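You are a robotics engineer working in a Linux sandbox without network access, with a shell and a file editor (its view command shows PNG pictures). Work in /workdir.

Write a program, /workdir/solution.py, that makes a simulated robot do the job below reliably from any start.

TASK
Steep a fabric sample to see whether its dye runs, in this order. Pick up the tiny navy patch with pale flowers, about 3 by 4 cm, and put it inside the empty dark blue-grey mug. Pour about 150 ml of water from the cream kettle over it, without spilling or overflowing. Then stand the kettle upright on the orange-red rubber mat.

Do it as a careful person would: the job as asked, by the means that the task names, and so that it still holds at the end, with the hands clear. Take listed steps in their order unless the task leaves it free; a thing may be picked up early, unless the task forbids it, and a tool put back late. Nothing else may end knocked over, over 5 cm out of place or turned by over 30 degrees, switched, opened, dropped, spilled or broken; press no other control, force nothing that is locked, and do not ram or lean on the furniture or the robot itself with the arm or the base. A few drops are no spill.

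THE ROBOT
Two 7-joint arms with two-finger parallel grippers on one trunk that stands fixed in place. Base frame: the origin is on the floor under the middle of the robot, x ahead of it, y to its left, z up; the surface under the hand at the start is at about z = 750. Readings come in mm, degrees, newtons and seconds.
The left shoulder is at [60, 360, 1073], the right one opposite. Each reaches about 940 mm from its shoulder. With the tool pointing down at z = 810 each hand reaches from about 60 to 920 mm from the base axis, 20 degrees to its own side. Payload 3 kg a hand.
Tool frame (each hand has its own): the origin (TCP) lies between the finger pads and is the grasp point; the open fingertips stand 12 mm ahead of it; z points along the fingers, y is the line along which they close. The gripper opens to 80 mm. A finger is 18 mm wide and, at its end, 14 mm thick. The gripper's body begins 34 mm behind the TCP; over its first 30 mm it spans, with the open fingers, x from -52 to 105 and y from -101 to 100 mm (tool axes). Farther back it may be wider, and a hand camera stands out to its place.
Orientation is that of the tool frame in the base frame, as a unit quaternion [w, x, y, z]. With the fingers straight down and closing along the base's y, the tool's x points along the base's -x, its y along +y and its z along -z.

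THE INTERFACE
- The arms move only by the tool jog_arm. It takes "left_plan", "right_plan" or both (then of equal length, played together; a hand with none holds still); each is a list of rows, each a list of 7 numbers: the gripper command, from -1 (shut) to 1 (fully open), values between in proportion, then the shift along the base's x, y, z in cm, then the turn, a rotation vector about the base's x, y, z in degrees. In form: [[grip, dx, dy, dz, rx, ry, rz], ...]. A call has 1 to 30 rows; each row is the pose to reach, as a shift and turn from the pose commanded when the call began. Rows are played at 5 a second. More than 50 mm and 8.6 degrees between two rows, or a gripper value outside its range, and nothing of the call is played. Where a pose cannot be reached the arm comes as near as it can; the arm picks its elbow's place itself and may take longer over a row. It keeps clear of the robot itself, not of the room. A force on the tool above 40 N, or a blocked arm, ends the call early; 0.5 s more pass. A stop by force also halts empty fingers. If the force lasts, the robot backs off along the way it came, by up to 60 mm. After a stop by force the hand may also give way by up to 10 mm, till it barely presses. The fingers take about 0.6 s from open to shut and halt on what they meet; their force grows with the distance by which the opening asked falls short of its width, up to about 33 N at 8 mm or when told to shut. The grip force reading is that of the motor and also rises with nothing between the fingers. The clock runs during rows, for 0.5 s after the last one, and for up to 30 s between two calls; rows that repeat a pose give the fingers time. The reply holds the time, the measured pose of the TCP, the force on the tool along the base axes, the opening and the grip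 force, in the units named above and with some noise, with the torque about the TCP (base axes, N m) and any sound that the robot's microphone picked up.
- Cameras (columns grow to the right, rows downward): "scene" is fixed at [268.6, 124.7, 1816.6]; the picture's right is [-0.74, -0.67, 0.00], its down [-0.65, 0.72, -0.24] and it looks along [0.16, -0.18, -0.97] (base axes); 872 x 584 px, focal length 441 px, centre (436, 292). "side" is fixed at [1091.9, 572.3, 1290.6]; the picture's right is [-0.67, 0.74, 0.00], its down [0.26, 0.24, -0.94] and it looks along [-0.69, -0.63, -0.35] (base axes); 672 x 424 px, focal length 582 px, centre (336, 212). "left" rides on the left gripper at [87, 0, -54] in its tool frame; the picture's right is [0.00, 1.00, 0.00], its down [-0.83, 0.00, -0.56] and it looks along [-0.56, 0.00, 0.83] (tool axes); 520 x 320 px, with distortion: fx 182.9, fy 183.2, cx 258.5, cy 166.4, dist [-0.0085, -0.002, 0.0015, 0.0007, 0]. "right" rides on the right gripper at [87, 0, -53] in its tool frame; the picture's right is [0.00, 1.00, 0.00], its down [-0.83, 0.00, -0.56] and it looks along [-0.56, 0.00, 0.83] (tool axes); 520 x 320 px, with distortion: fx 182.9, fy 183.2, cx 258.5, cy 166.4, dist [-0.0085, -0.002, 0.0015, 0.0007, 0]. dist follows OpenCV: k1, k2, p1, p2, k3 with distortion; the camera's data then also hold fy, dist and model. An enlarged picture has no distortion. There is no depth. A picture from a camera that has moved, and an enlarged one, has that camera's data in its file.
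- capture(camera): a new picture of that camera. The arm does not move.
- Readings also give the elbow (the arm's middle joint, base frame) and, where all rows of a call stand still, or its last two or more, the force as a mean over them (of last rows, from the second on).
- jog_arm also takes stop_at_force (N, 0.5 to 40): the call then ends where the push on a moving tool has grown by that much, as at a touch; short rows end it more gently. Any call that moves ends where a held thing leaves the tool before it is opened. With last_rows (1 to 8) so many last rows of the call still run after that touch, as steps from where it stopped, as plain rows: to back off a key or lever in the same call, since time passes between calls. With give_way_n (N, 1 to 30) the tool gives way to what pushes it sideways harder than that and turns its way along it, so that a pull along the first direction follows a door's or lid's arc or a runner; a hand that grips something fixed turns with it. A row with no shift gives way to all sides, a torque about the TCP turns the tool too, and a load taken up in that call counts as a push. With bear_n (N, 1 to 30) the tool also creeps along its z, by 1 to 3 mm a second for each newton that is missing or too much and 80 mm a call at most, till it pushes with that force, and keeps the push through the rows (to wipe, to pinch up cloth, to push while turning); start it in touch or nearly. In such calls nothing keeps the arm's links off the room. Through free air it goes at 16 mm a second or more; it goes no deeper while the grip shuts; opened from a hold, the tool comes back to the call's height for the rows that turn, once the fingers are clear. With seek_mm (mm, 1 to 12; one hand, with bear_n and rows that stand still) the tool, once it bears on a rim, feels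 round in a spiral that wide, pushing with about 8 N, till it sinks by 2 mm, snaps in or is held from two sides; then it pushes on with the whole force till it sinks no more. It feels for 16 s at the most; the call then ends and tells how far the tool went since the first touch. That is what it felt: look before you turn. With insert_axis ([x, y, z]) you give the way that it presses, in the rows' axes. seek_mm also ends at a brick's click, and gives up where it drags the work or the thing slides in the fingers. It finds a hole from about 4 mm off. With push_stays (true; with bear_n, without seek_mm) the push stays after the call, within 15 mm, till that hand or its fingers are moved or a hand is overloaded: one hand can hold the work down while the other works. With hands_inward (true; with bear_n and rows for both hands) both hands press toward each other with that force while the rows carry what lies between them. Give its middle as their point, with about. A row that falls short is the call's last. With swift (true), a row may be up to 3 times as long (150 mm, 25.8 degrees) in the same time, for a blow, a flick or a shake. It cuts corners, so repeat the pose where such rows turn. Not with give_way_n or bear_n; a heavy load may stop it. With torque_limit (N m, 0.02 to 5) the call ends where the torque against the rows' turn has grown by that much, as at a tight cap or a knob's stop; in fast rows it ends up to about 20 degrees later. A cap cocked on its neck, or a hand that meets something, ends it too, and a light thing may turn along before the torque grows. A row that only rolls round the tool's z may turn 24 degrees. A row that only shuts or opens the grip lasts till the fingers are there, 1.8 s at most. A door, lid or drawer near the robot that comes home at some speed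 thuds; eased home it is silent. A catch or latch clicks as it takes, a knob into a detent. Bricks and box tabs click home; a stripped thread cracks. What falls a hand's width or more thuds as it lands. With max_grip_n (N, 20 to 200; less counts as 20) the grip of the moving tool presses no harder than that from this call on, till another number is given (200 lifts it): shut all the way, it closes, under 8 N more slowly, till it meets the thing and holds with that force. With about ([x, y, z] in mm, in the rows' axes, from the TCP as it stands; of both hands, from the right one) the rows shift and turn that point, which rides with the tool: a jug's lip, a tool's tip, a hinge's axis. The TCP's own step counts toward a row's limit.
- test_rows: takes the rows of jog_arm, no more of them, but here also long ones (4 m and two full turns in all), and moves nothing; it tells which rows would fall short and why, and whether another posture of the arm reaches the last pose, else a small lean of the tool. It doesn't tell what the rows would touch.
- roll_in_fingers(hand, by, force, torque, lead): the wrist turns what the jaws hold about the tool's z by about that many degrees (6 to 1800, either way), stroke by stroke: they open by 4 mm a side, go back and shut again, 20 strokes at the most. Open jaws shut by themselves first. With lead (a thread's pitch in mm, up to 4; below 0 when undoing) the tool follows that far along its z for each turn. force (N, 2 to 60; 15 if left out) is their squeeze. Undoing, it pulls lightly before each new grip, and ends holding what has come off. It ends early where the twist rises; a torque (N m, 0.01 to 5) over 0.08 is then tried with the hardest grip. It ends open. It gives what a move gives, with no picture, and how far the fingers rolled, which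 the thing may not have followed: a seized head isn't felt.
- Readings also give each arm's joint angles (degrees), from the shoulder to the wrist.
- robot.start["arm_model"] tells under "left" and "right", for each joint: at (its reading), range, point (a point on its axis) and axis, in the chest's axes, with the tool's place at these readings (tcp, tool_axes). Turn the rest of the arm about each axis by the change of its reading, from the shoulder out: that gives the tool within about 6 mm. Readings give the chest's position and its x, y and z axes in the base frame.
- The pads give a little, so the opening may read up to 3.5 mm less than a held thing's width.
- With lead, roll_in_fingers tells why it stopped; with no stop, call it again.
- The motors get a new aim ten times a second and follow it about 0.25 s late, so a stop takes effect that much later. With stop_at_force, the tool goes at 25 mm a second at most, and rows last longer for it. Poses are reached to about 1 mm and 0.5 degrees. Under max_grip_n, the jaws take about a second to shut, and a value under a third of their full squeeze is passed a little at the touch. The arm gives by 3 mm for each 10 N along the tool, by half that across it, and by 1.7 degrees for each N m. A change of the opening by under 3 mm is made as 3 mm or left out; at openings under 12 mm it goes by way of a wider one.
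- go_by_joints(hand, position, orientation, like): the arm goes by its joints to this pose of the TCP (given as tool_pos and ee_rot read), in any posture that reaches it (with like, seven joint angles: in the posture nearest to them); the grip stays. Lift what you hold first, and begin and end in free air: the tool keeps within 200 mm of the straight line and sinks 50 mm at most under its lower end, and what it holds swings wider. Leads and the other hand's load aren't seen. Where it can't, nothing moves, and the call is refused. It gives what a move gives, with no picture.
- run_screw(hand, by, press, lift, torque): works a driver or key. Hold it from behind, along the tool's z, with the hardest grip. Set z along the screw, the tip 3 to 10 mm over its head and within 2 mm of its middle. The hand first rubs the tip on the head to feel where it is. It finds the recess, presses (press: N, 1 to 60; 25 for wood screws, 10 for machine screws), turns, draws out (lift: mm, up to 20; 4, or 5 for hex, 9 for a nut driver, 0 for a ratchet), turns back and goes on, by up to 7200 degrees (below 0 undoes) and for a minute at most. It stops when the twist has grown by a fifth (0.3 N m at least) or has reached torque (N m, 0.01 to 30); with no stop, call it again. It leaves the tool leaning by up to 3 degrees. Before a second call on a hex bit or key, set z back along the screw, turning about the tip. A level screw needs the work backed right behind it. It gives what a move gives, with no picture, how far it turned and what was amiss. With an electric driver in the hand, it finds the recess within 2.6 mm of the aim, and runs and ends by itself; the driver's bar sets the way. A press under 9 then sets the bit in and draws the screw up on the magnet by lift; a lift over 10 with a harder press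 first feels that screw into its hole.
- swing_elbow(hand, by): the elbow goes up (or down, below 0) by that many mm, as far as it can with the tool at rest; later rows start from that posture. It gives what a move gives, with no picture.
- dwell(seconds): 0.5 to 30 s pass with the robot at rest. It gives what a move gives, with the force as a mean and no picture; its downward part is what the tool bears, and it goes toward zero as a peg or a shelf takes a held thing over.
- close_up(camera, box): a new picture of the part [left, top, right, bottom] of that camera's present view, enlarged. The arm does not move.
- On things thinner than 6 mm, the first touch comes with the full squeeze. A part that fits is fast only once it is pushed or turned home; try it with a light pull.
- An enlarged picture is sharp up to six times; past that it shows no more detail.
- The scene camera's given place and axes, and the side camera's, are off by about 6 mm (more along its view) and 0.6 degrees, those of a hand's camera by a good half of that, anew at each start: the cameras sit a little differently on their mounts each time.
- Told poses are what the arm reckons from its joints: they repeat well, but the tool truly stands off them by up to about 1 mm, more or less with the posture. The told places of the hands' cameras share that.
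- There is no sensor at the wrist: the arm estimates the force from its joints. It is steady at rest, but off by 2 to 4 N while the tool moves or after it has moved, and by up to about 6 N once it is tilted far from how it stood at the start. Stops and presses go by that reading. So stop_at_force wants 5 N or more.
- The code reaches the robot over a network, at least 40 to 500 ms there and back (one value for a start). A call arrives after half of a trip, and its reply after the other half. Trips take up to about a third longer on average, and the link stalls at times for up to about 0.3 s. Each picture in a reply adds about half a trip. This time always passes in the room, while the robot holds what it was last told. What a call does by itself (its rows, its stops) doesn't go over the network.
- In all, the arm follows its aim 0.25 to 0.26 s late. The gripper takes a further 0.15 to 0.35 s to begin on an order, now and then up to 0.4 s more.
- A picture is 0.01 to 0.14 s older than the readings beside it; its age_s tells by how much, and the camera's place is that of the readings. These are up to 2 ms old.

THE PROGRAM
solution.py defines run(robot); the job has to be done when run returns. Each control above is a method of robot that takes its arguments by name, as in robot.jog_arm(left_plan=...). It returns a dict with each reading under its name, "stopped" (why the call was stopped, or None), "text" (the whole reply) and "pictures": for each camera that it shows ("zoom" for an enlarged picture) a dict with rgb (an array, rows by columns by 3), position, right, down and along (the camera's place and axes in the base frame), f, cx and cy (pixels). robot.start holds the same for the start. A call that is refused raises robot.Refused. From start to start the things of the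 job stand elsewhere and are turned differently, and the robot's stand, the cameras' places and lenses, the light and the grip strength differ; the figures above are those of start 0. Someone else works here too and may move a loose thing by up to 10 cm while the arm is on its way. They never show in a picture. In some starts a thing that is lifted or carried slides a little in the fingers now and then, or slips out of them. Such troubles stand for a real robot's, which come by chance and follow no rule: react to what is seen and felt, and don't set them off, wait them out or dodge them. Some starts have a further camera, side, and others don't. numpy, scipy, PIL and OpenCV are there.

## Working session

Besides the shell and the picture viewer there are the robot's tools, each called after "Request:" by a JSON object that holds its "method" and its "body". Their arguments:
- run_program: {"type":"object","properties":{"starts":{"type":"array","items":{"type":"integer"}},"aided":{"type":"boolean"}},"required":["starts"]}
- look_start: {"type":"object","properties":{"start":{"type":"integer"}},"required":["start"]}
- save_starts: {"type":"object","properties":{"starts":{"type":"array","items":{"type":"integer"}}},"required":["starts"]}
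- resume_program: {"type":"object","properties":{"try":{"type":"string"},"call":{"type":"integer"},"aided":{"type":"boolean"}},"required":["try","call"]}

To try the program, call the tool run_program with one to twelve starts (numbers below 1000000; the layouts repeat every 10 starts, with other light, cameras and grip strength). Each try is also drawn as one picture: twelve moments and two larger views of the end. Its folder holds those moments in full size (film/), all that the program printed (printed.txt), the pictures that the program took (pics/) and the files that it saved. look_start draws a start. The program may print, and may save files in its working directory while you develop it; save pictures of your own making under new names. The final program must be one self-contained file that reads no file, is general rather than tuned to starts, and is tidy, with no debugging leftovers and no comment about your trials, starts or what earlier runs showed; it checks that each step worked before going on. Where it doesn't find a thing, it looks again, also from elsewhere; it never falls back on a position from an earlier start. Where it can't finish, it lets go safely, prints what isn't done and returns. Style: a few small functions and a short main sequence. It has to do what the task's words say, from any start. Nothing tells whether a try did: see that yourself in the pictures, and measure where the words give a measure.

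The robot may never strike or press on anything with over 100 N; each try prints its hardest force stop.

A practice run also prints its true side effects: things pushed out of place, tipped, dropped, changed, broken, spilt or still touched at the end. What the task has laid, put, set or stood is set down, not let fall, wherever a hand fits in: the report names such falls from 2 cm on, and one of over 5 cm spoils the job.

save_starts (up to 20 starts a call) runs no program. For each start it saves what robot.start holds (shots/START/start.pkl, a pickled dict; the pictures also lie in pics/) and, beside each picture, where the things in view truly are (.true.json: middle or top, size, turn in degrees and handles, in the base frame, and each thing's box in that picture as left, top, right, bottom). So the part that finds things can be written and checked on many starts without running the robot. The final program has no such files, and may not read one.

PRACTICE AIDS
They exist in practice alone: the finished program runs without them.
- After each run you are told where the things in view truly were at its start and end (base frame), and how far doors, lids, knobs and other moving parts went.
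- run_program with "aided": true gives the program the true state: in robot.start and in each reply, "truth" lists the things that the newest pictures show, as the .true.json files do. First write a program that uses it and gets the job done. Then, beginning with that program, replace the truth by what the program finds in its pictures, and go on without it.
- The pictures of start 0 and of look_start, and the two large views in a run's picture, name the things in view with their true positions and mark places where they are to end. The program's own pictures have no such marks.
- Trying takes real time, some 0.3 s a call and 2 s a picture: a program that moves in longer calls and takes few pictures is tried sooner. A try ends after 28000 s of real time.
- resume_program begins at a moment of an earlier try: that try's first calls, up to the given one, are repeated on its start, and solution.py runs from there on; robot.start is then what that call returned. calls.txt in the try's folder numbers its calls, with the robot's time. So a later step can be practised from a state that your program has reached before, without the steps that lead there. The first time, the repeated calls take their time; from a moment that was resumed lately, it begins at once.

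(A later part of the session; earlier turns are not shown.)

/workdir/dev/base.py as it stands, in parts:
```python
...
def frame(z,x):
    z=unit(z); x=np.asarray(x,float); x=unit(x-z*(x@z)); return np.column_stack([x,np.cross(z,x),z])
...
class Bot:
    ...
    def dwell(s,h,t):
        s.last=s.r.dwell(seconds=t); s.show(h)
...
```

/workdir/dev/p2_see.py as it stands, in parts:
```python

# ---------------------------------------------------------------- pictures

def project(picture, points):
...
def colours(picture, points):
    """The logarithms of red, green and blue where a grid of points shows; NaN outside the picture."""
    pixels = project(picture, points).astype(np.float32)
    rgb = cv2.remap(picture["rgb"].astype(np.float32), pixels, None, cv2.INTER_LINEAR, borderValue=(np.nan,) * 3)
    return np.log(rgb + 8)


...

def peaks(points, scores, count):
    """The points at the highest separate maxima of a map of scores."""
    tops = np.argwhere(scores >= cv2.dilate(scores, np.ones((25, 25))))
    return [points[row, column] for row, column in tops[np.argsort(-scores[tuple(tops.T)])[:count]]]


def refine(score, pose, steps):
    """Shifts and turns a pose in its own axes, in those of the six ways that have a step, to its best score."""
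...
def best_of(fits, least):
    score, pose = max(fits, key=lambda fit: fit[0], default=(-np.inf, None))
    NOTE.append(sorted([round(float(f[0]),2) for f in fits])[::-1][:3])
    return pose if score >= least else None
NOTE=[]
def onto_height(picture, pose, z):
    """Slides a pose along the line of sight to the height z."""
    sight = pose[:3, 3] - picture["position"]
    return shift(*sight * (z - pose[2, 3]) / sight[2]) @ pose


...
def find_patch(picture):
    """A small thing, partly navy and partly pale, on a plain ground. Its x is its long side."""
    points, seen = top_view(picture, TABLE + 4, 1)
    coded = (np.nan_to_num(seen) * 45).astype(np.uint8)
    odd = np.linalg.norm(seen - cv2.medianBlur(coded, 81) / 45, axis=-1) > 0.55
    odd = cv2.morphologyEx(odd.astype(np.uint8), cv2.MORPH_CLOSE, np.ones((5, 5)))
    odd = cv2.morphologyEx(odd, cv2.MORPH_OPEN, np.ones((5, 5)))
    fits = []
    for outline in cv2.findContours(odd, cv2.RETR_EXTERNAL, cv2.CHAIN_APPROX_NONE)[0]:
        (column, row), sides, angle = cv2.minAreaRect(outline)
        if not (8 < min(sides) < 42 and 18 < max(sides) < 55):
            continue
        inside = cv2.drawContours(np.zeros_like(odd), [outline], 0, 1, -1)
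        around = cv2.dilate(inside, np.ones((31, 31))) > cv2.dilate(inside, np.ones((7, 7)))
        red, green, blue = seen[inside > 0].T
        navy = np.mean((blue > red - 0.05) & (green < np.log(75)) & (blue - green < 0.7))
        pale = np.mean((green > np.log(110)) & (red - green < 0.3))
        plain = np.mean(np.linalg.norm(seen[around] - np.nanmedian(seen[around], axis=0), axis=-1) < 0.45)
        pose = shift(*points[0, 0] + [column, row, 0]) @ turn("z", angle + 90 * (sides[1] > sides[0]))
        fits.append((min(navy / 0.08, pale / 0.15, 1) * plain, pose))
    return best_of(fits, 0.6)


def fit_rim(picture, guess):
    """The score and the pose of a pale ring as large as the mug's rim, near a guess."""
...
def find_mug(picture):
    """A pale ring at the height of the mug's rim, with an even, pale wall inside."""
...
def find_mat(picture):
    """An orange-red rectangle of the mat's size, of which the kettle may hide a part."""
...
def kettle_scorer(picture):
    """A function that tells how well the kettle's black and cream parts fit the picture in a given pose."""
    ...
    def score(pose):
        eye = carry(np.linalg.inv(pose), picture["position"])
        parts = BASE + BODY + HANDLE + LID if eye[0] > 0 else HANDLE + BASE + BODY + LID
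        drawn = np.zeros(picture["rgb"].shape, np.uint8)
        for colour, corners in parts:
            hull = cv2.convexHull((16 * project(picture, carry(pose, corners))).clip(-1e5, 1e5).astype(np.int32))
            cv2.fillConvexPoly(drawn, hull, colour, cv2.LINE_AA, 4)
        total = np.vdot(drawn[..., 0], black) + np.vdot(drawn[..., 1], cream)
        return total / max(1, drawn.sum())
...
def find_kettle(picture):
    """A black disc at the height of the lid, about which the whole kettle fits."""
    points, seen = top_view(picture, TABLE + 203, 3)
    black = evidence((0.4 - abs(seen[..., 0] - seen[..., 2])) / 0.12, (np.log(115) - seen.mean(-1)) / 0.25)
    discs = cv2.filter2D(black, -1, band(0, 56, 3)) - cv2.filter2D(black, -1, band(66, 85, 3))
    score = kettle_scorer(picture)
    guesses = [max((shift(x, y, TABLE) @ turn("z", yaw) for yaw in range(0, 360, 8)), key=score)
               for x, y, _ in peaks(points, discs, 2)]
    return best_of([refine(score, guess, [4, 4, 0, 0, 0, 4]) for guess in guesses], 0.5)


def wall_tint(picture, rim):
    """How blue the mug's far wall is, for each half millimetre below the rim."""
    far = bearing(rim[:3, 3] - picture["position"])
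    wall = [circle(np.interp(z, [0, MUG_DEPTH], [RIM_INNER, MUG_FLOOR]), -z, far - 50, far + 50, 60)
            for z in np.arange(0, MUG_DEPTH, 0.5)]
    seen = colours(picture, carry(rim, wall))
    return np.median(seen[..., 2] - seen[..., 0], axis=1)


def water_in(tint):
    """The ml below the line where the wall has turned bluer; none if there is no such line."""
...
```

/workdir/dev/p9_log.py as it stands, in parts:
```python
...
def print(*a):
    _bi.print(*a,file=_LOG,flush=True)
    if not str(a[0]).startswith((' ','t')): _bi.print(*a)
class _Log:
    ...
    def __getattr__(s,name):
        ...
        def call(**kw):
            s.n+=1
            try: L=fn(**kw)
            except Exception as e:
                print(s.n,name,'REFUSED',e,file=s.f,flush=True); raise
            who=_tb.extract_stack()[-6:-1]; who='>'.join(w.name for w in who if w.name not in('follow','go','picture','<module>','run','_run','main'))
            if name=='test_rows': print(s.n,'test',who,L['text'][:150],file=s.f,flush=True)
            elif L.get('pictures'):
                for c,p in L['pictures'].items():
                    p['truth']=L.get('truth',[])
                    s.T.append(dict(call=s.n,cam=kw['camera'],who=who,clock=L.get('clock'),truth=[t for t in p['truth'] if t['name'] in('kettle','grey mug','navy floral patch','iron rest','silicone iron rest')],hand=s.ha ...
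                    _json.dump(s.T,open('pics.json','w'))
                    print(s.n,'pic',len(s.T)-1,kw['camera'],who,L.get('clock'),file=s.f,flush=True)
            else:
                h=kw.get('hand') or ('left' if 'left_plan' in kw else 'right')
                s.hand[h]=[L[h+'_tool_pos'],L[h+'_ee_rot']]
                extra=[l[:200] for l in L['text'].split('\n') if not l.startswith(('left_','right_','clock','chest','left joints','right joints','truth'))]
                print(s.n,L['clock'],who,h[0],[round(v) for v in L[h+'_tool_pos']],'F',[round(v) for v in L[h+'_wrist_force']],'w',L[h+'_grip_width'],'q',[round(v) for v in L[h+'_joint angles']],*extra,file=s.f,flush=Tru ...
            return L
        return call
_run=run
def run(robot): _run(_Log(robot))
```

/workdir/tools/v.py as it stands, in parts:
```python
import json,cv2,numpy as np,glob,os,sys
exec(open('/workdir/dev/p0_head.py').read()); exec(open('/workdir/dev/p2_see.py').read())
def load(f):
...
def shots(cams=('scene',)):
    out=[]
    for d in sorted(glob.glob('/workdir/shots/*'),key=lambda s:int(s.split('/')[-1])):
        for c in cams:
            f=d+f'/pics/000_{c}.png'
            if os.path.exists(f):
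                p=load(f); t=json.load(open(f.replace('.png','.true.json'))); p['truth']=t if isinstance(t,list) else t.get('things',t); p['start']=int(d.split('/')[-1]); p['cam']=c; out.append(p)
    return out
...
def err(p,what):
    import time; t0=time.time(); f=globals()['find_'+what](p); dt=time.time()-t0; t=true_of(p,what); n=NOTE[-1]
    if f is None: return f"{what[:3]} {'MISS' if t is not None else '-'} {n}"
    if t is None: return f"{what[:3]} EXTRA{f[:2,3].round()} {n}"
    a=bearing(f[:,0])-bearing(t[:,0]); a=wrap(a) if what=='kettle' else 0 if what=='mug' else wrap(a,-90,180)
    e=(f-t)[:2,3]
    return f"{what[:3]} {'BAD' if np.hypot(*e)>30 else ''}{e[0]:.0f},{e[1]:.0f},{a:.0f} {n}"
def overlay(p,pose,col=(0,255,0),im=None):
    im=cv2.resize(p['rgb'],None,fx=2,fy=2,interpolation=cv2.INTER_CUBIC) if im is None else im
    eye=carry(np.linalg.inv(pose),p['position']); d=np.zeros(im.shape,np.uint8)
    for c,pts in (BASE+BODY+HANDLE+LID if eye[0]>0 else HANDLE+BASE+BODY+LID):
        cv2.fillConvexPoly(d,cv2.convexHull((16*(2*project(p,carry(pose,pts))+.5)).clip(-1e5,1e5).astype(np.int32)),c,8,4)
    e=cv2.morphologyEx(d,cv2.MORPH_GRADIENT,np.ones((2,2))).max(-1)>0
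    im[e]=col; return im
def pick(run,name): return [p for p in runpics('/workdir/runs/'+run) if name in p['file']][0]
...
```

View /workdir/view/a.png

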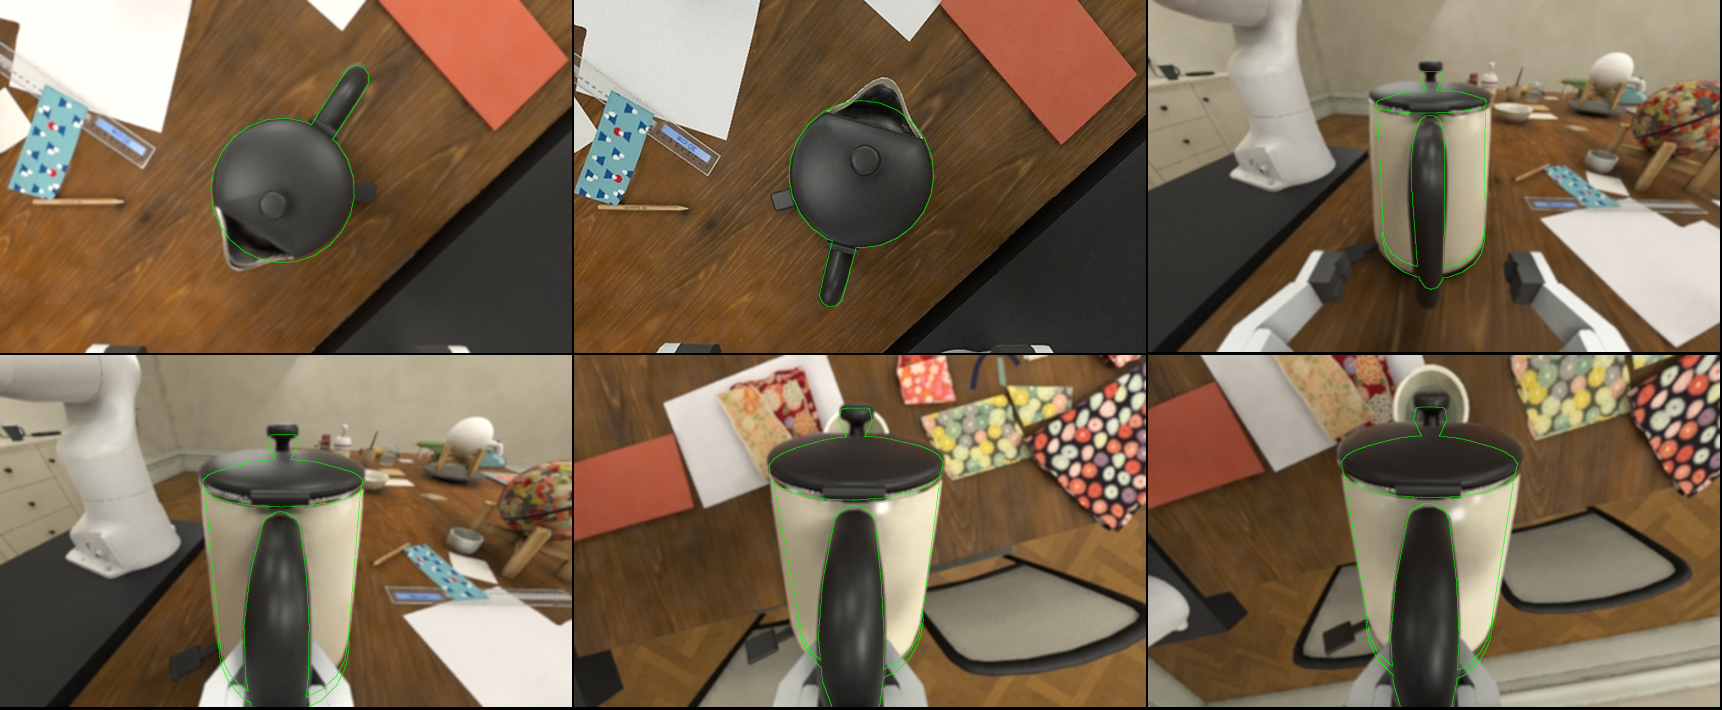

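```bash
cd /workdir && cat > dev/p1_arm.py <<'EOF'


# ---------------------------------------------------------------- the arms

class Arm:
    """One arm, with the pose and the opening that it was last told."""

    def __init__(self, robot, side):
        self.robot, self.side, self.reply = robot, side, robot.start
        self.sign = 1 if side == "right" else -1  # the left arm mirrors the right one
        self.shoulder = np.array(robot.start["arm_model"][side]["point"][0]) + robot.start["chest position"]
        self.goal, self.opening = self.pose(), 80.0

    def read(self, name):
        return self.reply[f"{self.side}_{name}"]

    def pose(self):
        pose = shift(*self.read("tool_pos"))
        pose[:3, :3] = Rotation.from_quat(np.roll(self.read("ee_rot"), -1)).as_matrix()
        return pose

    def outward(self, pose):
        return bearing(pose[:3, 3] - self.shoulder)

    def wrist(self, pose):
        """About how the last joint stands when the hand points down in this pose."""
        return wrap(self.sign * (180 - bearing(pose[:, 0]) + self.outward(pose)), np.mean(WRIST_RANGE) - 180)

    def plan(self, poses):
        gaps = [gap(self.goal, pose) for pose in poses]
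        rows = [[self.opening / 40 - 1, *map(float, [*move / 10, *spin])] for move, spin in gaps]
        return {f"{self.side}_plan": rows}

    def reaches(self, *poses):
        return "short" not in self.robot.test_rows(**self.plan(poses))["text"]

    def follow(self, *poses, step=40, twist=7, **options):
        """Moves through the poses, by step and twist a row at most; tells whether it arrived."""
        rows = []
        for a, b in pairwise((self.goal, *poses)):
            move, spin = map(np.linalg.norm, gap(a, b))
            count = int(np.ceil(max(move / step, spin / twist, 1) - 1e-6))
            rows += [blend(a, b, (k + 1) / count) for k in range(count)]
        for first in range(0, len(rows), 24):
            part = rows[first:first + 24]
            self.reply = self.robot.jog_arm(**self.plan(part), **options)
            move, spin = map(np.linalg.norm, gap(part[-1], self.pose()))
            if self.reply["stopped"] or move > 8 or spin > 4:
                self.goal = self.pose()
                return False
            self.goal = part[-1]
        return True

    def go(self, *poses, **options):
        require(self.follow(*poses, **options), self.reply["stopped"] or f"the {self.side} arm fell short")

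    def grip(self, opening):
        self.opening = float(opening)
        self.follow(*[self.goal] * 5)
        return self.read("grip_width")

    def rise(self, z):
        if self.goal[2, 3] < z - 5:
            self.follow(raised(self.goal, z), step=30)

    def swing(self, pose, posture=None):
        """Goes by the joints, elbow up unless a posture is given; tells whether the arm can."""
        posture = posture or [self.sign * self.outward(pose), 0, 0, 115, 0, 70, self.wrist(pose)]
        quaternion = np.roll(Rotation.from_matrix(pose[:3, :3]).as_quat(), 1)
        try:
            self.reply = self.robot.go_by_joints(hand=self.side, position=pose[:3, 3].tolist(),
                                                 orientation=quaternion.tolist(), like=list(map(float, posture)))
        except self.robot.Refused:
            return False
        self.goal = self.pose() if self.reply["stopped"] else pose
        require(not self.reply["stopped"], self.reply["stopped"])
        return True

    def travel(self, pose):
        """Goes to a pose, over what stands on the table; tells whether the arm can."""
        if np.allclose(pose, self.goal, atol=0.01):
            return True
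        heights = [TABLE + 170]
        if apart(pose, self.goal) > 150:
            heights.insert(0, CLEAR)
        self.rise(heights[0])
        return any(self.swing(raised(pose, z)) for z in heights) and self.reaches(pose) and self.follow(pose)

    def park(self):
        """Goes high up to its own side, fingers down."""
        self.travel(downward((380, self.shoulder[1] - self.sign * 180, TABLE + 450), 180))

    def look_down(self, spot, distance):
        """Puts the camera that far over a spot, at a slant if the arm is too short; tells whether it can."""
        over = shift(*spot[:3, 3]) @ turn("z", self.outward(spot))
        return any(self.travel(over @ viewpoint(distance, slant, self.sign * yaw, 25))
                   for slant in (0, 15, 30) for yaw in (300, 240))

    def picture(self, centre=None, radius=0.0):
        """A picture from the hand's camera, enlarged about centre if that is given."""
        if centre is None:
            return self.robot.capture(camera=self.side)["pictures"][self.side]
        camera = dict(self.robot.start["pictures"][self.side])
        view = self.pose() @ shift(*CAMERA) @ turn("y", -CAMERA_PITCH)
        camera.update(position=view[:3, 3], right=view[:3, 1], down=-view[:3, 0], along=view[:3, 2])
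        half = max(27, radius * camera["f"] / ((centre[:3, 3] - view[:3, 3]) @ view[:3, 2]))
        size = np.array(camera["rgb"].shape[1::-1])
        half = np.minimum(half * size / size[1], size / 2)
        middle = np.clip(project(camera, centre[:3, 3]), half, size - half)
        box = np.concatenate([middle - half, middle + half]).astype(int).tolist()
        return self.robot.close_up(camera=self.side, box=box)["pictures"]["zoom"]
EOF
cat > dev/p0_head.py <<'EOF'
"""Steep a fabric patch: patch into the mug, 150 ml of water over it, kettle onto the mat.

Lengths are in mm and angles in degrees; poses are 4x4 matrices in the base frame.
The right arm does the work. The left one lends its camera and may turn the kettle.
"""
from itertools import combinations_with_replacement, pairwise, product

import cv2
import numpy as np
from scipy.optimize import minimize
from scipy.spatial.transform import Rotation

WANTED_ML = 150.0
TABLE = 750.0
CLEAR = TABLE + 300  # a hand at this height passes over the kettle
WORK_X, WORK_Y = (170, 980), (-520, 620)  # what the arms reach of the table
MAT_TOP, MAT_SIZE = TABLE + 6, (240, 120)
RIM, RIM_OUTER, RIM_INNER = TABLE + 102, 40.0, 35.6  # the mug, a cone inside
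MUG_DEPTH, MUG_FLOOR = 96.0, 24.6
CAMERA, CAMERA_PITCH = np.array([87.0, 0, -53.5]), 34.3  # a hand's camera in its tool frame
WRIST_RANGE = (-195, 119)


class Unfinished(Exception):
    """A step that could not be done."""


def require(condition, otherwise):
    if not condition:
        raise Unfinished(otherwise)


# ---------------------------------------------------------------- geometry

def shift(x, y, z):
    pose = np.eye(4)
    pose[:3, 3] = x, y, z
    return pose


def turn(axis, angle):
    pose = np.eye(4)
    pose[:3, :3] = Rotation.from_euler(axis, angle, degrees=True).as_matrix()
    return pose


def raised(pose, z):
    return shift(0, 0, max(0, z - pose[2, 3])) @ pose


def carry(pose, points):
    return np.asarray(points, float) @ pose[:3, :3].T + pose[:3, 3]


def bearing(vector):
    return np.degrees(np.arctan2(vector[1], vector[0]))


def wrap(angle, low=-180):
    return (angle - low) % 360 + low


def apart(a, b):
    return np.linalg.norm((a - b)[:2, 3])


def gap(a, b):
    """The shift and the rotation vector that lead from pose a to pose b."""
    return b[:3, 3] - a[:3, 3], Rotation.from_matrix(b[:3, :3] @ a[:3, :3].T).as_rotvec(degrees=True)


def blend(a, b, share):
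    move, spin = gap(a, b)
    pose = shift(*(a[:3, 3] + share * move))
    pose[:3, :3] = Rotation.from_rotvec(share * spin, degrees=True).as_matrix() @ a[:3, :3]
    return pose


def circle(radius, z=0.0, start=0, end=360, count=24):
    angles = np.radians(np.linspace(start, end, count, endpoint=False))
    return np.column_stack([radius * np.cos(angles), radius * np.sin(angles), np.full(count, z)])


def downward(point, yaw, lean=0.0):
    """Fingers down, the camera on the side that yaw names, the fingers leaning toward that side."""
    return shift(*point) @ turn("z", yaw) @ turn("y", -lean) @ turn("x", 180)


def viewpoint(distance, slant, yaw, lean):
    """The hand's pose whose camera looks at the origin from above, or at a slant along x."""
    return turn("y", -slant) @ downward((0, 0, distance), yaw, lean) @ shift(*-CAMERA)


# The kettle's frame stands in the middle of its foot, with x toward the handle.
# It is drawn from convex parts, black ones into the first channel and cream ones into the second.
BLACK, CREAM = (255, 0, 0), (0, 255, 0)
BODY = [(BLACK, np.vstack([circle(78, 0), circle(78, 17)])), (CREAM, np.vstack([circle(76, 17), circle(60, 192)]))]
LID = [(BLACK, np.vstack([circle(60, 197), circle(60, 201), circle(35, 208)])),
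       (BLACK, np.vstack([circle(12, 222), circle(10, 229), circle(5, 208)]) - [18, 0, 0])]
BALL = np.vstack([circle(11.5 * np.cos(a), 11.5 * np.sin(a), count=10) for a in np.radians([-70, -35, 0, 35, 70])])
HANDLE = [(BLACK, np.vstack([BALL + a, BALL + b])) for a, b in pairwise(
    [(66, 0, 184), (98, 0, 184), (115, 0, 176), (122, 0, 158), (122, 0, 72), (115, 0, 55), (98, 0, 47), (78, 0, 47)])]
SPOUT, TOP_BAR = np.array([-82.0, 0, 196]), (84, 0, 184)
HOOK = downward((100, 0, 148), 180, 90)  # the hand, level, its fingertips shut behind the handle
HOOK_POSTURE = [-18, 57, 63, 126, 113, 39, -6]
HOOK_YAWS = (-105, -60)  # the ways the handle may point for the right arm to hook it
EOF
python - <<'EOF'
s=open('/workdir/dev/p2_see.py').read()
s=s.replace("navy = np.mean((blue > red - 0.05) & (green < np.log(75)) & (blue - green < 0.7))","navy = np.mean((abs(blue - red - 0.12) < 0.42) & (green < np.log(80)))")
s=s.replace("pale = np.mean((green > np.log(110)) & (red - green < 0.3))","pale = np.mean((green > np.log(110)) & (abs(red - green - 0.1) < 0.2))")
s=s.replace("        plain = np.mean(np.linalg.norm(seen[around] - np.nanmedian(seen[around], axis=0), axis=-1) < 0.45)\n",
"        ground = np.nanmedian(seen[around], axis=0)\n        plain = np.mean(np.linalg.norm(seen[around] - ground, axis=-1) < 0.45) * (ground[2] < ground[0] + 0.25)\n")
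s=s.replace("BASE + BODY + HANDLE + LID if eye[0] > 0 else HANDLE + BASE + BODY + LID","BODY + HANDLE + LID if eye[0] > 0 else HANDLE + BODY + LID")
s=s.replace('''    guesses = [max((shift(x, y, TABLE) @ turn("z", yaw) for yaw in range(0, 360, 8)), key=score)
               for x, y, _ in peaks(points, discs, 2)]
    return best_of([refine(score, guess, [4, 4, 0, 0, 0, 4]) for guess in guesses], 0.5)
''','''    guesses = [max((shift(x, y, TABLE) @ turn("z", yaw) for yaw in range(0, 360, 8)), key=score)
               for x, y, _ in peaks(points, discs, 3, 1.0)]
    return best_of([refine(score, guess, [4, 4, 0, 0, 0, 4]) for guess in guesses], 0.65)
''')
s=s.replace("def peaks(points, scores, count):","def peaks(points, scores, count, least=0.0):").replace("np.argwhere(scores >= cv2.dilate(scores, np.ones((25, 25))))","np.argwhere((scores >= cv2.dilate(scores, np.ones((25, 25)))) & (scores > least))")
s=s.replace('''def wall_tint(''','''def holds_cloth(picture, mug):
    """Whether something of another colour than its floor lies in the mug."""
    rim = fit_rim(picture, mug)[1]
    seen = colours(picture, carry(rim, [circle(r, 6 - MUG_DEPTH, count=60) for r in range(6, 25)]))
    light, warm = seen.mean(-1), seen[..., 0] - seen[..., 2]
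    share = np.mean((light < np.median(light) - 0.6) | (abs(warm - np.median(warm)) > 0.18))
    print('   cloth',round(share,3))
    return share > 0.03


def wall_tint(''')
open('/workdir/dev/p2_see.py','w').write(s)
s=open('/workdir/tools/v.py').read()
s=s.replace("BASE+BODY","BODY").replace("wrap(a,-90,180)","(a+90)%180-90")
open('/workdir/tools/v.py','w').write(s)
EOF
cat > dev/p3_job.py <<'EOF'


# ---------------------------------------------------------------- looking

class Bench:
    """Both arms, where each thing was last seen, and where the kettle came from while it is held."""

    FINDERS = {"patch": (find_patch, 220), "mug": (find_mug, 230), "kettle": (find_kettle, 480), "mat": (find_mat, 520)}

    def __init__(self, robot):
        self.robot, self.right, self.left = robot, Arm(robot, "right"), Arm(robot, "left")
        self.seen, self.taken_from = {}, None

    def free_arms(self):
        return [self.left] if self.taken_from is not None else [self.right, self.left]

    def use(self, arm):
        """Gets the other arm out of this one's way, unless it holds the kettle."""
        for other in self.free_arms():
            if other is not arm:
                other.park()
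        return arm

    def look(self, find, spot, distance):
        """What the nearer free hand finds from above a spot."""
        arm = self.use(min(self.free_arms(), key=lambda arm: abs(arm.shoulder[1] - spot[1, 3] + 80)))
        return find(arm.picture()) if arm.look_down(spot, distance) else None

    def guesses(self, name, find):
        yield self.seen.get(name)
        self.use(None)
        yield find(self.robot.capture(camera="scene")["pictures"]["scene"])
        for x, y in product((400, 650), (-250, 0, 300)):
            yield self.look(find, shift(x, y, TABLE), 450)

    def locate(self, name):
        """Follows one guess after another, till the thing is seen right below a hand."""
        find, distance = self.FINDERS[name]
        for guess in self.guesses(name, find):
            for _ in range(3):
                pose = None if guess is None else self.look(find, guess, distance)
                if pose is not None and apart(pose, guess) < 45:
                    self.seen[name] = pose
                    return pose
                guess = pose
        raise Unfinished(f"the {name} was not found")


def kettle_stands(arm, kettle, within=20):
    """Whether the hand's camera sees the kettle about in this pose."""
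    score, pose = refine(kettle_scorer(arm.picture()), kettle, [5, 5, 0, 0, 0, 3])
    print('   stands',round(score,2),np.round(gap(np.eye(4),np.linalg.inv(kettle)@pose),1).ravel())
    return score > 0.45 and apart(pose @ HOOK, kettle @ HOOK) < within and abs(gap(pose, kettle)[1][2]) < 12


# ---------------------------------------------------------------- the patch

def pick_patch(bench):
    """Pinches the patch across its short side."""
    patch, arm = bench.locate("patch"), bench.use(bench.right)
    grasp = min((downward((0, 0, 0), yaw) for yaw in (0, 180)), key=lambda pose: abs(arm.wrist(patch @ pose) + 40))
    arm.grip(50)
    require(arm.travel(shift(0, 0, 55) @ patch @ grasp), "the patch is out of reach")
    now = find_patch(arm.picture())
    require(now is not None and apart(now, patch) < 15, "the patch is no longer where it was")
    arm.go(shift(0, 0, 15) @ patch @ grasp, step=20)
    arm.follow(shift(0, 0, 4) @ patch @ grasp, step=1, stop_at_force=5)
    arm.grip(0)
    arm.rise(TABLE + 60)
    require(1 < arm.read("grip_width") < 10, "the fingers did not get the patch")


def drop_in_mug(arm, mug):
    """Puts the fingers into the mug and opens them bit by bit, as the way out gives them room."""
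    over = shift(*mug[:3, 3]) @ turn("z", arm.outward(mug))
    for lean, depth in ((0, 24), (12, 14), (24, 6)):
        hand = turn("y", -lean) @ downward((0, 0, 0), 280)
        if arm.travel(over @ shift(0, 0, 70) @ hand):
            break
    else:
        raise Unfinished("the mug is out of reach")
    for _ in range(4):
        now = find_mug(arm.picture())
        require(now is not None, "the mug is no longer where it was")
        moved, over[:3, 3] = apart(now, over), now[:3, 3]
        arm.go(over @ shift(0, 0, 70) @ hand)
        if moved < 12:
            break
    arm.go(over @ shift(0, 0, 20) @ hand)
    arm.go(over @ shift(0, 0, -depth) @ hand, step=5, stop_at_force=8)
    for z, opening in ((-depth, 12), (-depth / 2, 22), (12, 38)):
        arm.go(over @ shift(0, 0, z) @ hand, step=10)
        arm.grip(opening)
    arm.rise(RIM + 70)


def put_patch_in_mug(bench):
    mug = bench.locate("mug")
    if not holds_cloth(bench.right.picture(mug, 55), mug):
        pick_patch(bench)
        drop_in_mug(bench.right, mug)
        mug = bench.locate("mug")
        require(holds_cloth(bench.right.picture(mug, 55), mug), "the patch is not in the mug")


# ---------------------------------------------------------------- the kettle

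def turn_kettle(bench, kettle):
    """Turns the kettle where it stands, by the top of its handle, till the handle points to the right."""
    short = wrap(np.mean(HOOK_YAWS) - bearing(kettle[:, 0]))
    ways = product((short, short - 360 * np.sign(short)), (bench.left, bench.right), ((0, 0), (180, 22)))
    for angle, arm, (yaw, lean) in ways:
        steps = np.linspace(0, angle, 2 + int(abs(angle) // 15))
        arc = [kettle @ turn("z", step) @ downward(TOP_BAR, yaw, lean) for step in steps]
        wrist = [arm.wrist(pose) for pose in arc]
        if min(wrist) < WRIST_RANGE[0] + 10 or max(wrist) > WRIST_RANGE[1] - 10 or np.ptp(wrist) > abs(angle) + 60:
            continue
        if not (bench.use(arm).travel(raised(arc[0], CLEAR)) and arm.reaches(*arc, raised(arc[-1], CLEAR))):
            continue
        print('turn',arm.side,yaw,round(angle))
        if kettle_stands(arm, kettle):
            arm.go(shift(0, 0, 45) @ arc[0])
            arm.go(arc[0], step=5, stop_at_force=10)
            if 15 < arm.grip(0) < 30:
                arm.follow(*[shift(0, 0, 2) @ pose for pose in arc], twist=5)
            arm.grip(80)
            arm.rise(CLEAR)
        return
    raise Unfinished("no hand can turn the kettle")


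def take_kettle(bench):
    """Hooks the handle from behind and lifts the kettle over the things on the table."""
    kettle = bench.locate("kettle")
    for _ in range(3):
        if HOOK_YAWS[0] < bearing(kettle[:, 0]) < HOOK_YAWS[1]:
            break
        turn_kettle(bench, kettle)
        kettle = bench.locate("kettle")
    else:
        raise Unfinished("the kettle's handle does not face the hand")
    arm = bench.use(bench.right)
    arm.grip(80)
    arm.rise(CLEAR)
    require(arm.swing(kettle @ shift(90, 0, 160) @ HOOK, HOOK_POSTURE), "the kettle is out of reach")
    for pose in (shift(90, 0, 160), shift(60, 0, 0)):
        arm.go(kettle @ pose @ HOOK)
        require(kettle_stands(arm, kettle), "the kettle is no longer where it was")
    bench.taken_from = kettle
    for depth in (0, 7, 14):
        arm.follow(kettle @ shift(-depth, 0, 0) @ HOOK, step=5, stop_at_force=8)
        if arm.grip(0) < 3:
            break
        arm.grip(80)
    else:
        raise Unfinished("the fingers did not shut behind the handle")
    bench.taken_from = raised(arm.goal, TABLE + 148) @ np.linalg.inv(HOOK)
    arm.go(shift(0, 0, 30) @ arm.goal, step=5)
    require(kettle_stands(arm, arm.goal @ np.linalg.inv(HOOK)), "the kettle did not come along")
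    arm.go(shift(0, 0, 120) @ arm.goal, step=20)


def set_kettle_down(bench, place):
    """Lowers the kettle onto a place, lets go and draws the hand back."""
    arm = bench.right
    arm.follow(raised(place @ HOOK, arm.goal[2, 3]), shift(0, 0, 12) @ place @ HOOK, step=20, twist=4)
    arm.follow(shift(0, 0, -2) @ place @ HOOK, step=2)
    arm.grip(80)
    bench.taken_from = None
    arm.follow(arm.goal @ shift(0, 0, -70), step=20)


def stand_kettle_on_mat(bench):
    mat = bench.locate("mat")
    if bench.taken_from is None:
        take_kettle(bench)
        mat = bench.locate("mat")
    for _ in range(3):
        place = shift(*mat[:3, 3]) @ turn("z", HOOK_YAWS[1] - 5)
        bench.right.go(shift(0, 0, 145) @ place @ HOOK, step=25, twist=4)
        bench.right.go(shift(0, 0, 40) @ place @ HOOK, step=20)
        now = find_mat(bench.left.picture())
        if now is None or apart(now, mat) < 10:
            break
        mat = now
    set_kettle_down(bench, place)
    require(kettle_stands(bench.right, place), "the kettle does not stand where it was set")
    bench.right.park()
    kettle, mat = find_kettle(bench.left.picture()), find_mat(bench.left.picture())
    print('final',None if kettle is None or mat is None else (np.linalg.inv(mat)@kettle)[:2,3].round())


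# ---------------------------------------------------------------- the water

def pouring(mug, tilt):
    """The hand's pose that holds the kettle at a tilt, its spout as low over the mug as its body allows."""
    height = np.interp(tilt, [0, 15, 30, 45, 55, 62], [240, 215, 120, 68, 42, 30])
    sag = np.interp(tilt, [35, 70], [0, 7])
    spout = shift(*mug[:3, 3]) @ turn("z", HOOK_YAWS[0]) @ shift(17, 0, height)
    return spout @ turn("y", -tilt) @ shift(*-SPOUT) @ HOOK @ turn("y", -sag)


def tilt_to(arm, mug, tilt, before):
    steps = np.linspace(before, tilt, 2 + int(abs(tilt - before) // 6))[1:]
    arm.go(*[pouring(mug, step) for step in steps], step=15, twist=3)


def water_in_mug(arm, mug):
    picture = arm.picture(mug, 55)
    score, rim = fit_rim(picture, mug)
    print('   rim',round(score,2),(rim-mug)[:3,3].round(1))
    require(score > 0.4 and apart(onto_height(picture, rim, RIM), mug) < 8, "the mug is no longer where it was")
    return water_in(wall_tint(picture, rim))


def watch_mug(bench):
    """Brings the kettle to the mug and the left camera across from it; gives the mug's pose."""
    mug = bench.seen["mug"]
    for _ in range(3):
        bench.right.go(pouring(mug, 0), step=20, twist=4)
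        across = shift(*mug[:3, 3]) @ turn("z", -55) @ viewpoint(300, 28, 0, CAMERA_PITCH)
        bench.left.rise(CLEAR)
        require(bench.left.swing(across, [10, 30, 20, 120, 110, 60, 0]), "the left camera cannot get to the mug")
        now = find_mug(bench.left.picture())
        require(now is not None, "the mug is no longer where it was")
        if apart(now, mug) < 14:
            return mug, now
        bench.seen["mug"] = mug = now
        bench.left.park()
    raise Unfinished("the mug does not stay in its place")


def pour_water(bench):
    """Tilts the kettle just enough to keep a thin stream going, till the mug holds what is wanted."""
    take_kettle(bench)
    before, mug = watch_mug(bench)
    arm, aim = bench.right, blend(before, mug, 0.5)
    tilt, goal, amounts = 0, 50, [0.0] * 2
    try:
        while True:
            tilt, before = goal, tilt
            if tilt != before:
                tilt_to(arm, aim, tilt, before)
            amounts.append(water_in_mug(bench.left, mug))
            gain = (amounts[-1] - amounts[-3]) / 2
            print('t',arm.reply['clock'],'tilt',tilt,'ml',round(amounts[-1]),'gain',round(gain,1))
            if tilt in (50,72): kettle_stands(arm, arm.goal @ turn('y',np.interp(tilt, [35, 70], [0, 7])) @ np.linalg.inv(HOOK))
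            if amounts[-1] + max(gain, 0) > WANTED_ML + 3:
                tilt, before = tilt - 10, tilt
                arm.go(pouring(aim, tilt), twist=5)
                bench.robot.dwell(seconds=2)
                amounts += [water_in_mug(bench.left, mug)] * 3
                print('settled',round(amounts[-1]),'tilt',before,'pictures',len(amounts))
                if amounts[-1] > WANTED_ML - 10:
                    return
                continue
            goal = tilt + (2 if amounts[-1] == 0 else 1 if gain < 5 else 0)
            require(goal < 95 and len(amounts) < 120, "the kettle gives no more water")
    finally:
        tilt_to(arm, aim, 0, tilt)


# ---------------------------------------------------------------- the job

def let_go(bench):
    """Stands the kettle back if it is held, and takes the hands away."""
    bench.left.park()
    if bench.taken_from is not None:
        set_kettle_down(bench, bench.taken_from)
    bench.right.park()


def run(robot):
    bench = Bench(robot)
    steps = [put_patch_in_mug, pour_water, stand_kettle_on_mat]
    failures = 0
    while steps and failures < 3:
        try:
            steps[0](bench)
            steps.pop(0)
        except (Unfinished, robot.Refused) as trouble:
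            print(f"{steps[0].__name__}: {trouble}")
            failures += 1
            let_go(bench)
    let_go(bench)
    print("Not done: " + ", ".join(step.__name__.replace("_", " ") for step in steps) if steps else "Done.")
EOF
python - <<'EOF'
s=open('/workdir/dev/p9_log.py').read()
s=s.replace("_run=run\n",'''def _true(p,what):
    T={t['name']:t for t in p.get('truth',[])}
    t=T.get({'patch':'navy floral patch','mug':'grey mug','kettle':'kettle','mat':'iron rest'}[what]) or (what=='mat' and T.get('silicone iron rest'))
    if not t: return None
    if what=='kettle': return shift(*t['centre'])@turn('z',t['yaw'])@turn('y',-t['tilt'])@shift(-28,0,-98)
    if what=='mug': return shift(*t['centre'])@turn('z',t['yaw'])@shift(-17,0,51)
    return shift(*(t.get('centre') or t['top']))
def _wrap(what):
    f=globals()['find_'+what]
    def g(p):
        r=f(p); t=_true(p,what)
        print('   FIND',what,NOTE[-1],None if r is None else (r[:2,3].round().tolist(),round(bearing(r[:,0]))),'err',None if r is None or t is None else (r-t)[:2,3].round(1).tolist())
        return r
    globals()['find_'+what]=g; Bench.FINDERS[what]=(g,Bench.FINDERS[what][1])
for _w in ('patch','mug','kettle','mat'): _wrap(_w)
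_run=run
''').replace("if not str(a[0]).startswith((' ','t'))","if not str(a[0]).startswith(' ') and a[0]!='t'").replace("'main')","'main','<genexpr>','_run_code','_run_module_as_main','reaches')").replace("[-6:-1]","[-9:-1]")
open('/workdir/dev/p9_log.py','w').write(s)
EOF
cat > build.sh <<'EOF'
cd /workdir; cat dev/p0_head.py dev/p1_arm.py dev/p2_see.py dev/p3_job.py dev/p9_log.py > solution.py; cd /tmp && python -c "exec(open('/workdir/solution.py').read())"
EOF
sh build.sh; cat > /tmp/t.py <<'EOF'
exec(open('/workdir/tools/v.py').read())
for p in shots(): print(p['start'],err(p,'patch'),err(p,'kettle'))
for r,n in (('008_start21','039_z'),('009_start20','014_z'),('009_start20','046_z'),('009_start22','013_z'),('009_start22','044_z')):
    p=pick(r,n); print(r,n,holds_cloth(p,find_mug(p)))
EOF
python /tmp/t.py
```

```text
0 pat 3,-2,3 [1.0, 0.48, 0.24] ket BAD375,52,-103 [0.75, 0.64, 0.32]
1 pat 10,3,3 [1.0, 0.48, 0.32] ket BAD377,-32,17 [0.78, 0.63, 0.39]
2 pat -13,7,-3 [1.0, 0.25, 0.16] ket MISS [0.53, 0.18, -0.16]
3 pat -7,8,2 [1.0, 0.37, 0.24] ket BAD-260,-277,-21 [0.78, 0.13, -0.19]
4 pat 12,11,-1 [1.0, 0.07, 0.0] ket BAD335,-215,-174 [0.88, 0.78, -0.11]
5 pat 2,-11,2 [1.0, 0.0, 0.0] ket 2,-9,1 [0.8, 0.42, -0.08]
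6 pat -7,-15,3 [1.0, 0.56, 0.02] ket 2,-1,-1 [0.83, 0.57, 0.48]
7 pat -11,-0,2 [1.0, 0.0, 0.0] ket MISS [0.59, 0.5, -0.0]
8 pat 10,7,3 [1.0, 0.29, 0.19] ket BAD235,271,-106 [0.75, 0.29, 0.28]
9 pat 12,-14,2 [1.0, 0.0, 0.0] ket 12,-5,173 [0.81, 0.47, -0.12]
10 pat 13,8,3 [1.0, 0.42, 0.32] ket BAD-219,-72,-37 [0.78, 0.51]
11 pat 5,6,3 [1.0, 0.39, 0.09] ket MISS [0.64, 0.53, -0.01]
12 pat 8,-20,1 [1.0, 0.25, 0.0] ket MISS [0.55, -0.08, -0.33]
13 pat -1,-7,-2 [1.0, 0.57, 0.03] ket BAD184,-862,102 [0.88, 0.79, 0.65]
14 pat 13,-20,2 [1.0, 0.53, 0.38] ket BAD366,-891,99 [0.82, 0.79, 0.73]
15 pat 9,7,3 [1.0, 0.42, 0.28] ket 11,5,0 [0.8, 0.79, 0.28]
16 pat -13,8,2 [1.0, 0.18, 0.06] ket BAD321,-894,24 [0.85, 0.46, -0.04]
17 pat 5,-14,2 [1.0, 0.73, 0.66] ket 5,-2,-1 [0.88, 0.37, 0.11]
18 pat 5,4,3 [1.0, 0.48, 0.44] ket 10,9,-0 [0.88, 0.73, 0.65]
19 pat 17,11,3 [1.0, 0.96, 0.29] ket BAD-72,-126,-176 [0.66, 0.52, 0.5]
   cloth 0.282
008_start21 039_z True
   cloth 0.0
009_start20 014_z False
   cloth 0.283
009_start20 046_z True
   cloth 0.0
009_start22 013_z False
   cloth 0.267
009_start22 044_z True
```

Request:
{"method": "run_program", "body": {"starts": [20,23,24,29], "aided": true}}

```text
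start 20: the program ran to its end; ended at 105 s after 77 calls; force stops 0; side effects: none; picture: runs/010_start20/film.png
truly, at the start (base frame, mm): navy floral patch middle [519.0, -230.0, 753.0], its own corners [[530.0, -249.0, 752.0], [510.0, -248.0, 751.0], [507.0, -234.0, 754.0], [527.0, -248.0, 753.0]], 63% lying open; grey mug middle [787.0, -143.0, 801.0], turned -80.0 degrees; kettle middle [390.0, 260.0, 848.0], turned 120.0 degrees; iron rest top [370.0, -60.0, 756.0], turned -90.0 degrees; kettle lid middle [404.0, 236.0, 949.0], turned to -0.0 degrees (shut 0.0, open 82.0); glue brush middle [764.0, 141.0, 828.0], turned -148.0 degrees; black pen middle [756.0, 134.0, 821.0], turned -146.0 degrees; thick grey marker middle [772.0, 149.0, 818.0], turned -146.0 degrees; white fabric pen middle [783.0, 163.0, 818.0], turned -146.0 degrees; glue brush middle [794.0, 119.0, 828.0], turned -146.0 degrees; black pen middle [767.0, 115.0, 814.0], turned -146.0 degrees; pen cup middle [783.0, 136.0, 820.0], turned -160.0 degrees; grey marker middle [789.0, 141.0, 819.0], turned -146.0 degrees; white fineliner middle [794.0, 159.0, 813.0], turned -147.0 degrees; grey brush pen middle [789.0, 110.0, 816.0], turned -146.0 degrees; green felt pen middle [806.0, 122.0, 817.0], turned -146.0 degrees
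truly, at the end (base frame, mm): navy floral patch middle [782.0, -121.0, 765.0], its own corners [[799.0, -132.0, 763.0], [791.0, -136.0, 758.0], [782.0, -126.0, 760.0], [791.0, -137.0, 770.0]], 40% lying open; grey mug middle [787.0, -143.0, 801.0], turned -80.0 degrees; kettle middle [390.0, 260.0, 848.0], turned 120.0 degrees; iron rest top [370.0, -60.0, 756.0], turned -90.0 degrees; kettle lid middle [404.0, 236.0, 949.0], turned to -0.0 degrees (shut 0.0, open 82.0)
truly, parts that move: kettle lid turns from 0 (shut) to 82 (open) degrees: -0 at the start, -0 to -0 on the way, -0 at the end; kettle switch turns from 0 (shut) to 14 (open) degrees: -0 at the start, -0 to -0 on the way, -0 at the end
pour_water: no hand can turn the kettle
pour_water: no hand can turn the kettle
pour_water: no hand can turn the kettle
Not done: pour water, stand kettle on mat

start 23: the program ran to its end; ended at 234 s after 182 calls; force stops 0; side effects: none; picture: runs/010_start23/film.png
truly, at the start (base frame, mm): navy floral patch middle [520.0, -230.0, 753.0], its own corners [[530.0, -249.0, 752.0], [510.0, -248.0, 751.0], [507.0, -233.0, 754.0], [527.0, -248.0, 753.0]], 63% lying open; grey mug middle [787.0, -143.0, 801.0], turned -80.0 degrees; kettle middle [376.0, 339.0, 848.0], turned 180.0 degrees; iron rest top [370.0, -60.0, 756.0], turned -90.0 degrees; kettle lid middle [404.0, 338.0, 949.0], turned to -0.0 degrees (shut 0.0, open 82.0); glue brush middle [764.0, 142.0, 828.0], turned -148.0 degrees; black pen middle [756.0, 134.0, 821.0], turned -146.0 degrees; black pen middle [767.0, 115.0, 814.0], turned -146.0 degrees; thick grey marker middle [772.0, 149.0, 818.0], turned -146.0 degrees; pen cup middle [783.0, 136.0, 820.0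], turned -160.0 degrees; glue brush middle [794.0, 119.0, 828.0], turned -146.0 degrees; white fabric pen middle [783.0, 164.0, 818.0], turned -146.0 degrees; grey marker middle [788.0, 141.0, 819.0], turned -146.0 degrees; grey brush pen middle [789.0, 110.0, 816.0], turned -146.0 degrees; orange floral fabric middle [644.0, -35.0, 765.0], its own corners [[707.0, -100.0, 761.0], [629.0, -113.0, 763.0], [605.0, -27.0, 764.0], [706.0, -100.0, 763.0]], 58% lying open; white fineliner middle [794.0, 159.0, 813.0], turned -147.0 degrees
truly, at the end (base frame, mm): navy floral patch middle [775.0, -132.0, 764.0], its own corners [[793.0, -141.0, 763.0], [788.0, -144.0, 757.0], [777.0, -137.0, 758.0], [786.0, -147.0, 768.0]], 43% lying open; grey mug middle [787.0, -143.0, 801.0], turned -80.0 degrees; kettle middle [387.0, -90.0, 854.0], turned -66.0 degrees; iron rest top [370.0, -60.0, 756.0], turned -90.0 degrees
truly, parts that move: kettle lid turns from 0 (shut) to 82 (open) degrees: -0 at the start, -0 to -0 on the way, -0 at the end; kettle switch turns from 0 (shut) to 14 (open) degrees: -0 at the start, -0 to -0 on the way, 0 at the end
turn right 0 98
settled 148 tilt 82 pictures 35
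final [-5.  1.]
Done.

start 24: the program ran to its end; ended at 252 s after 193 calls; force stops 0; side effects: none; picture: runs/010_start24/film.png
truly, at the start (base frame, mm): navy floral patch middle [519.0, -230.0, 753.0], its own corners [[530.0, -249.0, 752.0], [510.0, -248.0, 751.0], [507.0, -234.0, 754.0], [527.0, -248.0, 753.0]], 63% lying open; grey mug middle [787.0, -143.0, 801.0], turned -80.0 degrees; kettle middle [356.0, 338.0, 848.0], turned -167.0 degrees; iron rest top [370.0, -60.0, 756.0], turned -90.0 degrees; kettle lid middle [383.0, 344.0, 949.0], turned to -0.0 degrees (shut 0.0, open 82.0); glue brush middle [764.0, 141.0, 828.0], turned -148.0 degrees; black pen middle [756.0, 134.0, 821.0], turned -146.0 degrees; thick grey marker middle [772.0, 149.0, 818.0], turned -146.0 degrees; black pen middle [767.0, 115.0, 814.0], turned -146.0 degrees; glue brush middle [794.0, 119.0, 828.0], turned -146.0 degrees; pen cup middle [783.0, 136.0, 820.0], turned -160.0 degrees; white fabric pen middle [783.0, 163.0, 818.0], turned -146.0 degrees; grey marker middle [789.0, 141.0, 819.0], turned -146.0 degrees; grey brush pen middle [789.0, 110.0, 816.0], turned -146.0 degrees; white fineliner middle [794.0, 159.0, 813.0], turned -147.0 degrees; green felt pen middle [806.0, 122.0, 817.0], turned -146.0 degrees
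truly, at the end (base frame, mm): navy floral patch middle [771.0, -126.0, 773.0], its own corners [[774.0, -111.0, 760.0], [770.0, -116.0, 757.0], [768.0, -125.0, 767.0], [781.0, -118.0, 759.0]], 33% lying open; grey mug middle [787.0, -143.0, 801.0], turned -80.0 degrees; kettle middle [388.0, -82.0, 854.0], turned -66.0 degrees; iron rest top [370.0, -60.0, 756.0], turned -90.0 degrees
truly, parts that move: kettle lid turns from 0 (shut) to 82 (open) degrees: -0 at the start, -0 to -0 on the way, -0 at the end; kettle switch turns from 0 (shut) to 14 (open) degrees: -0 at the start, -0 to -0 on the way, 0 at the end
turn right 0 84
settled 153 tilt 82 pictures 34
final None
Done.

start 29: the program ran to its end; ended at 136 s after 98 calls; force stops 0; side effects: none; picture: runs/010_start29/film.png
truly, at the start (base frame, mm): navy floral patch middle [520.0, -180.0, 753.0], its own corners [[530.0, -199.0, 752.0], [510.0, -198.0, 751.0], [507.0, -184.0, 754.0], [527.0, -198.0, 753.0]], 63% lying open; grey mug middle [787.0, -93.0, 801.0], turned -80.0 degrees; kettle middle [321.0, 371.0, 848.0], turned -7.0 degrees; iron rest top [370.0, -10.0, 756.0], turned -90.0 degrees; kettle lid middle [294.0, 375.0, 949.0], turned to -0.0 degrees (shut 0.0, open 82.0); kettle switch middle [334.0, 272.0, 772.0], turned to -0.0 degrees (shut 0.0, open 14.0); blue mountain fabric middle [697.0, -177.0, 755.0], its own corners [[766.0, -251.0, 751.0], [661.0, -280.0, 751.0], [630.0, -104.0, 760.0], [768.0, -244.0, 760.0]], 28% lying open; glue brush middle [764.0, 191.0, 828.0], turned -148.0 degrees; black pen middle [756.0, 184.0, 821.0], turned -146.0 degrees; thick grey marker middle [772.0, 199.0, 818.0], turned -146.0 degrees; black pen middle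 [767.0, 165.0, 814.0], turned -146.0 degrees; white fabric pen middle [783.0, 213.0, 818.0], turned -146.0 degrees; pen cup middle [783.0, 186.0, 820.0], turned -160.0 degrees; grey marker middle [789.0, 191.0, 819.0], turned -146.0 degrees; glue brush middle [794.0, 169.0, 828.0], turned -146.0 degrees; grey brush pen middle [789.0, 160.0, 816.0], turned -146.0 degrees
truly, at the end (base frame, mm): navy floral patch middle [779.0, -75.0, 765.0], its own corners [[798.0, -82.0, 765.0], [792.0, -86.0, 758.0], [781.0, -79.0, 759.0], [791.0, -89.0, 770.0]], 43% lying open; grey mug middle [787.0, -93.0, 801.0], turned -80.0 degrees; kettle middle [321.0, 371.0, 848.0], turned -7.0 degrees; iron rest top [370.0, -10.0, 756.0], turned -90.0 degrees; kettle lid middle [294.0, 375.0, 949.0], turned to -0.0 degrees (shut 0.0, open 82.0)
truly, parts that move: kettle lid turns from 0 (shut) to 82 (open) degrees: -0 at the start, -0 to -0 on the way, -0 at the end; kettle switch turns from 0 (shut) to 14 (open) degrees: -0 at the start, -0 to -0 on the way, -0 at the end
pour_water: no hand can turn the kettle
pour_water: no hand can turn the kettle
pour_water: no hand can turn the kettle
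Not done: pour water, stand kettle on mat
```

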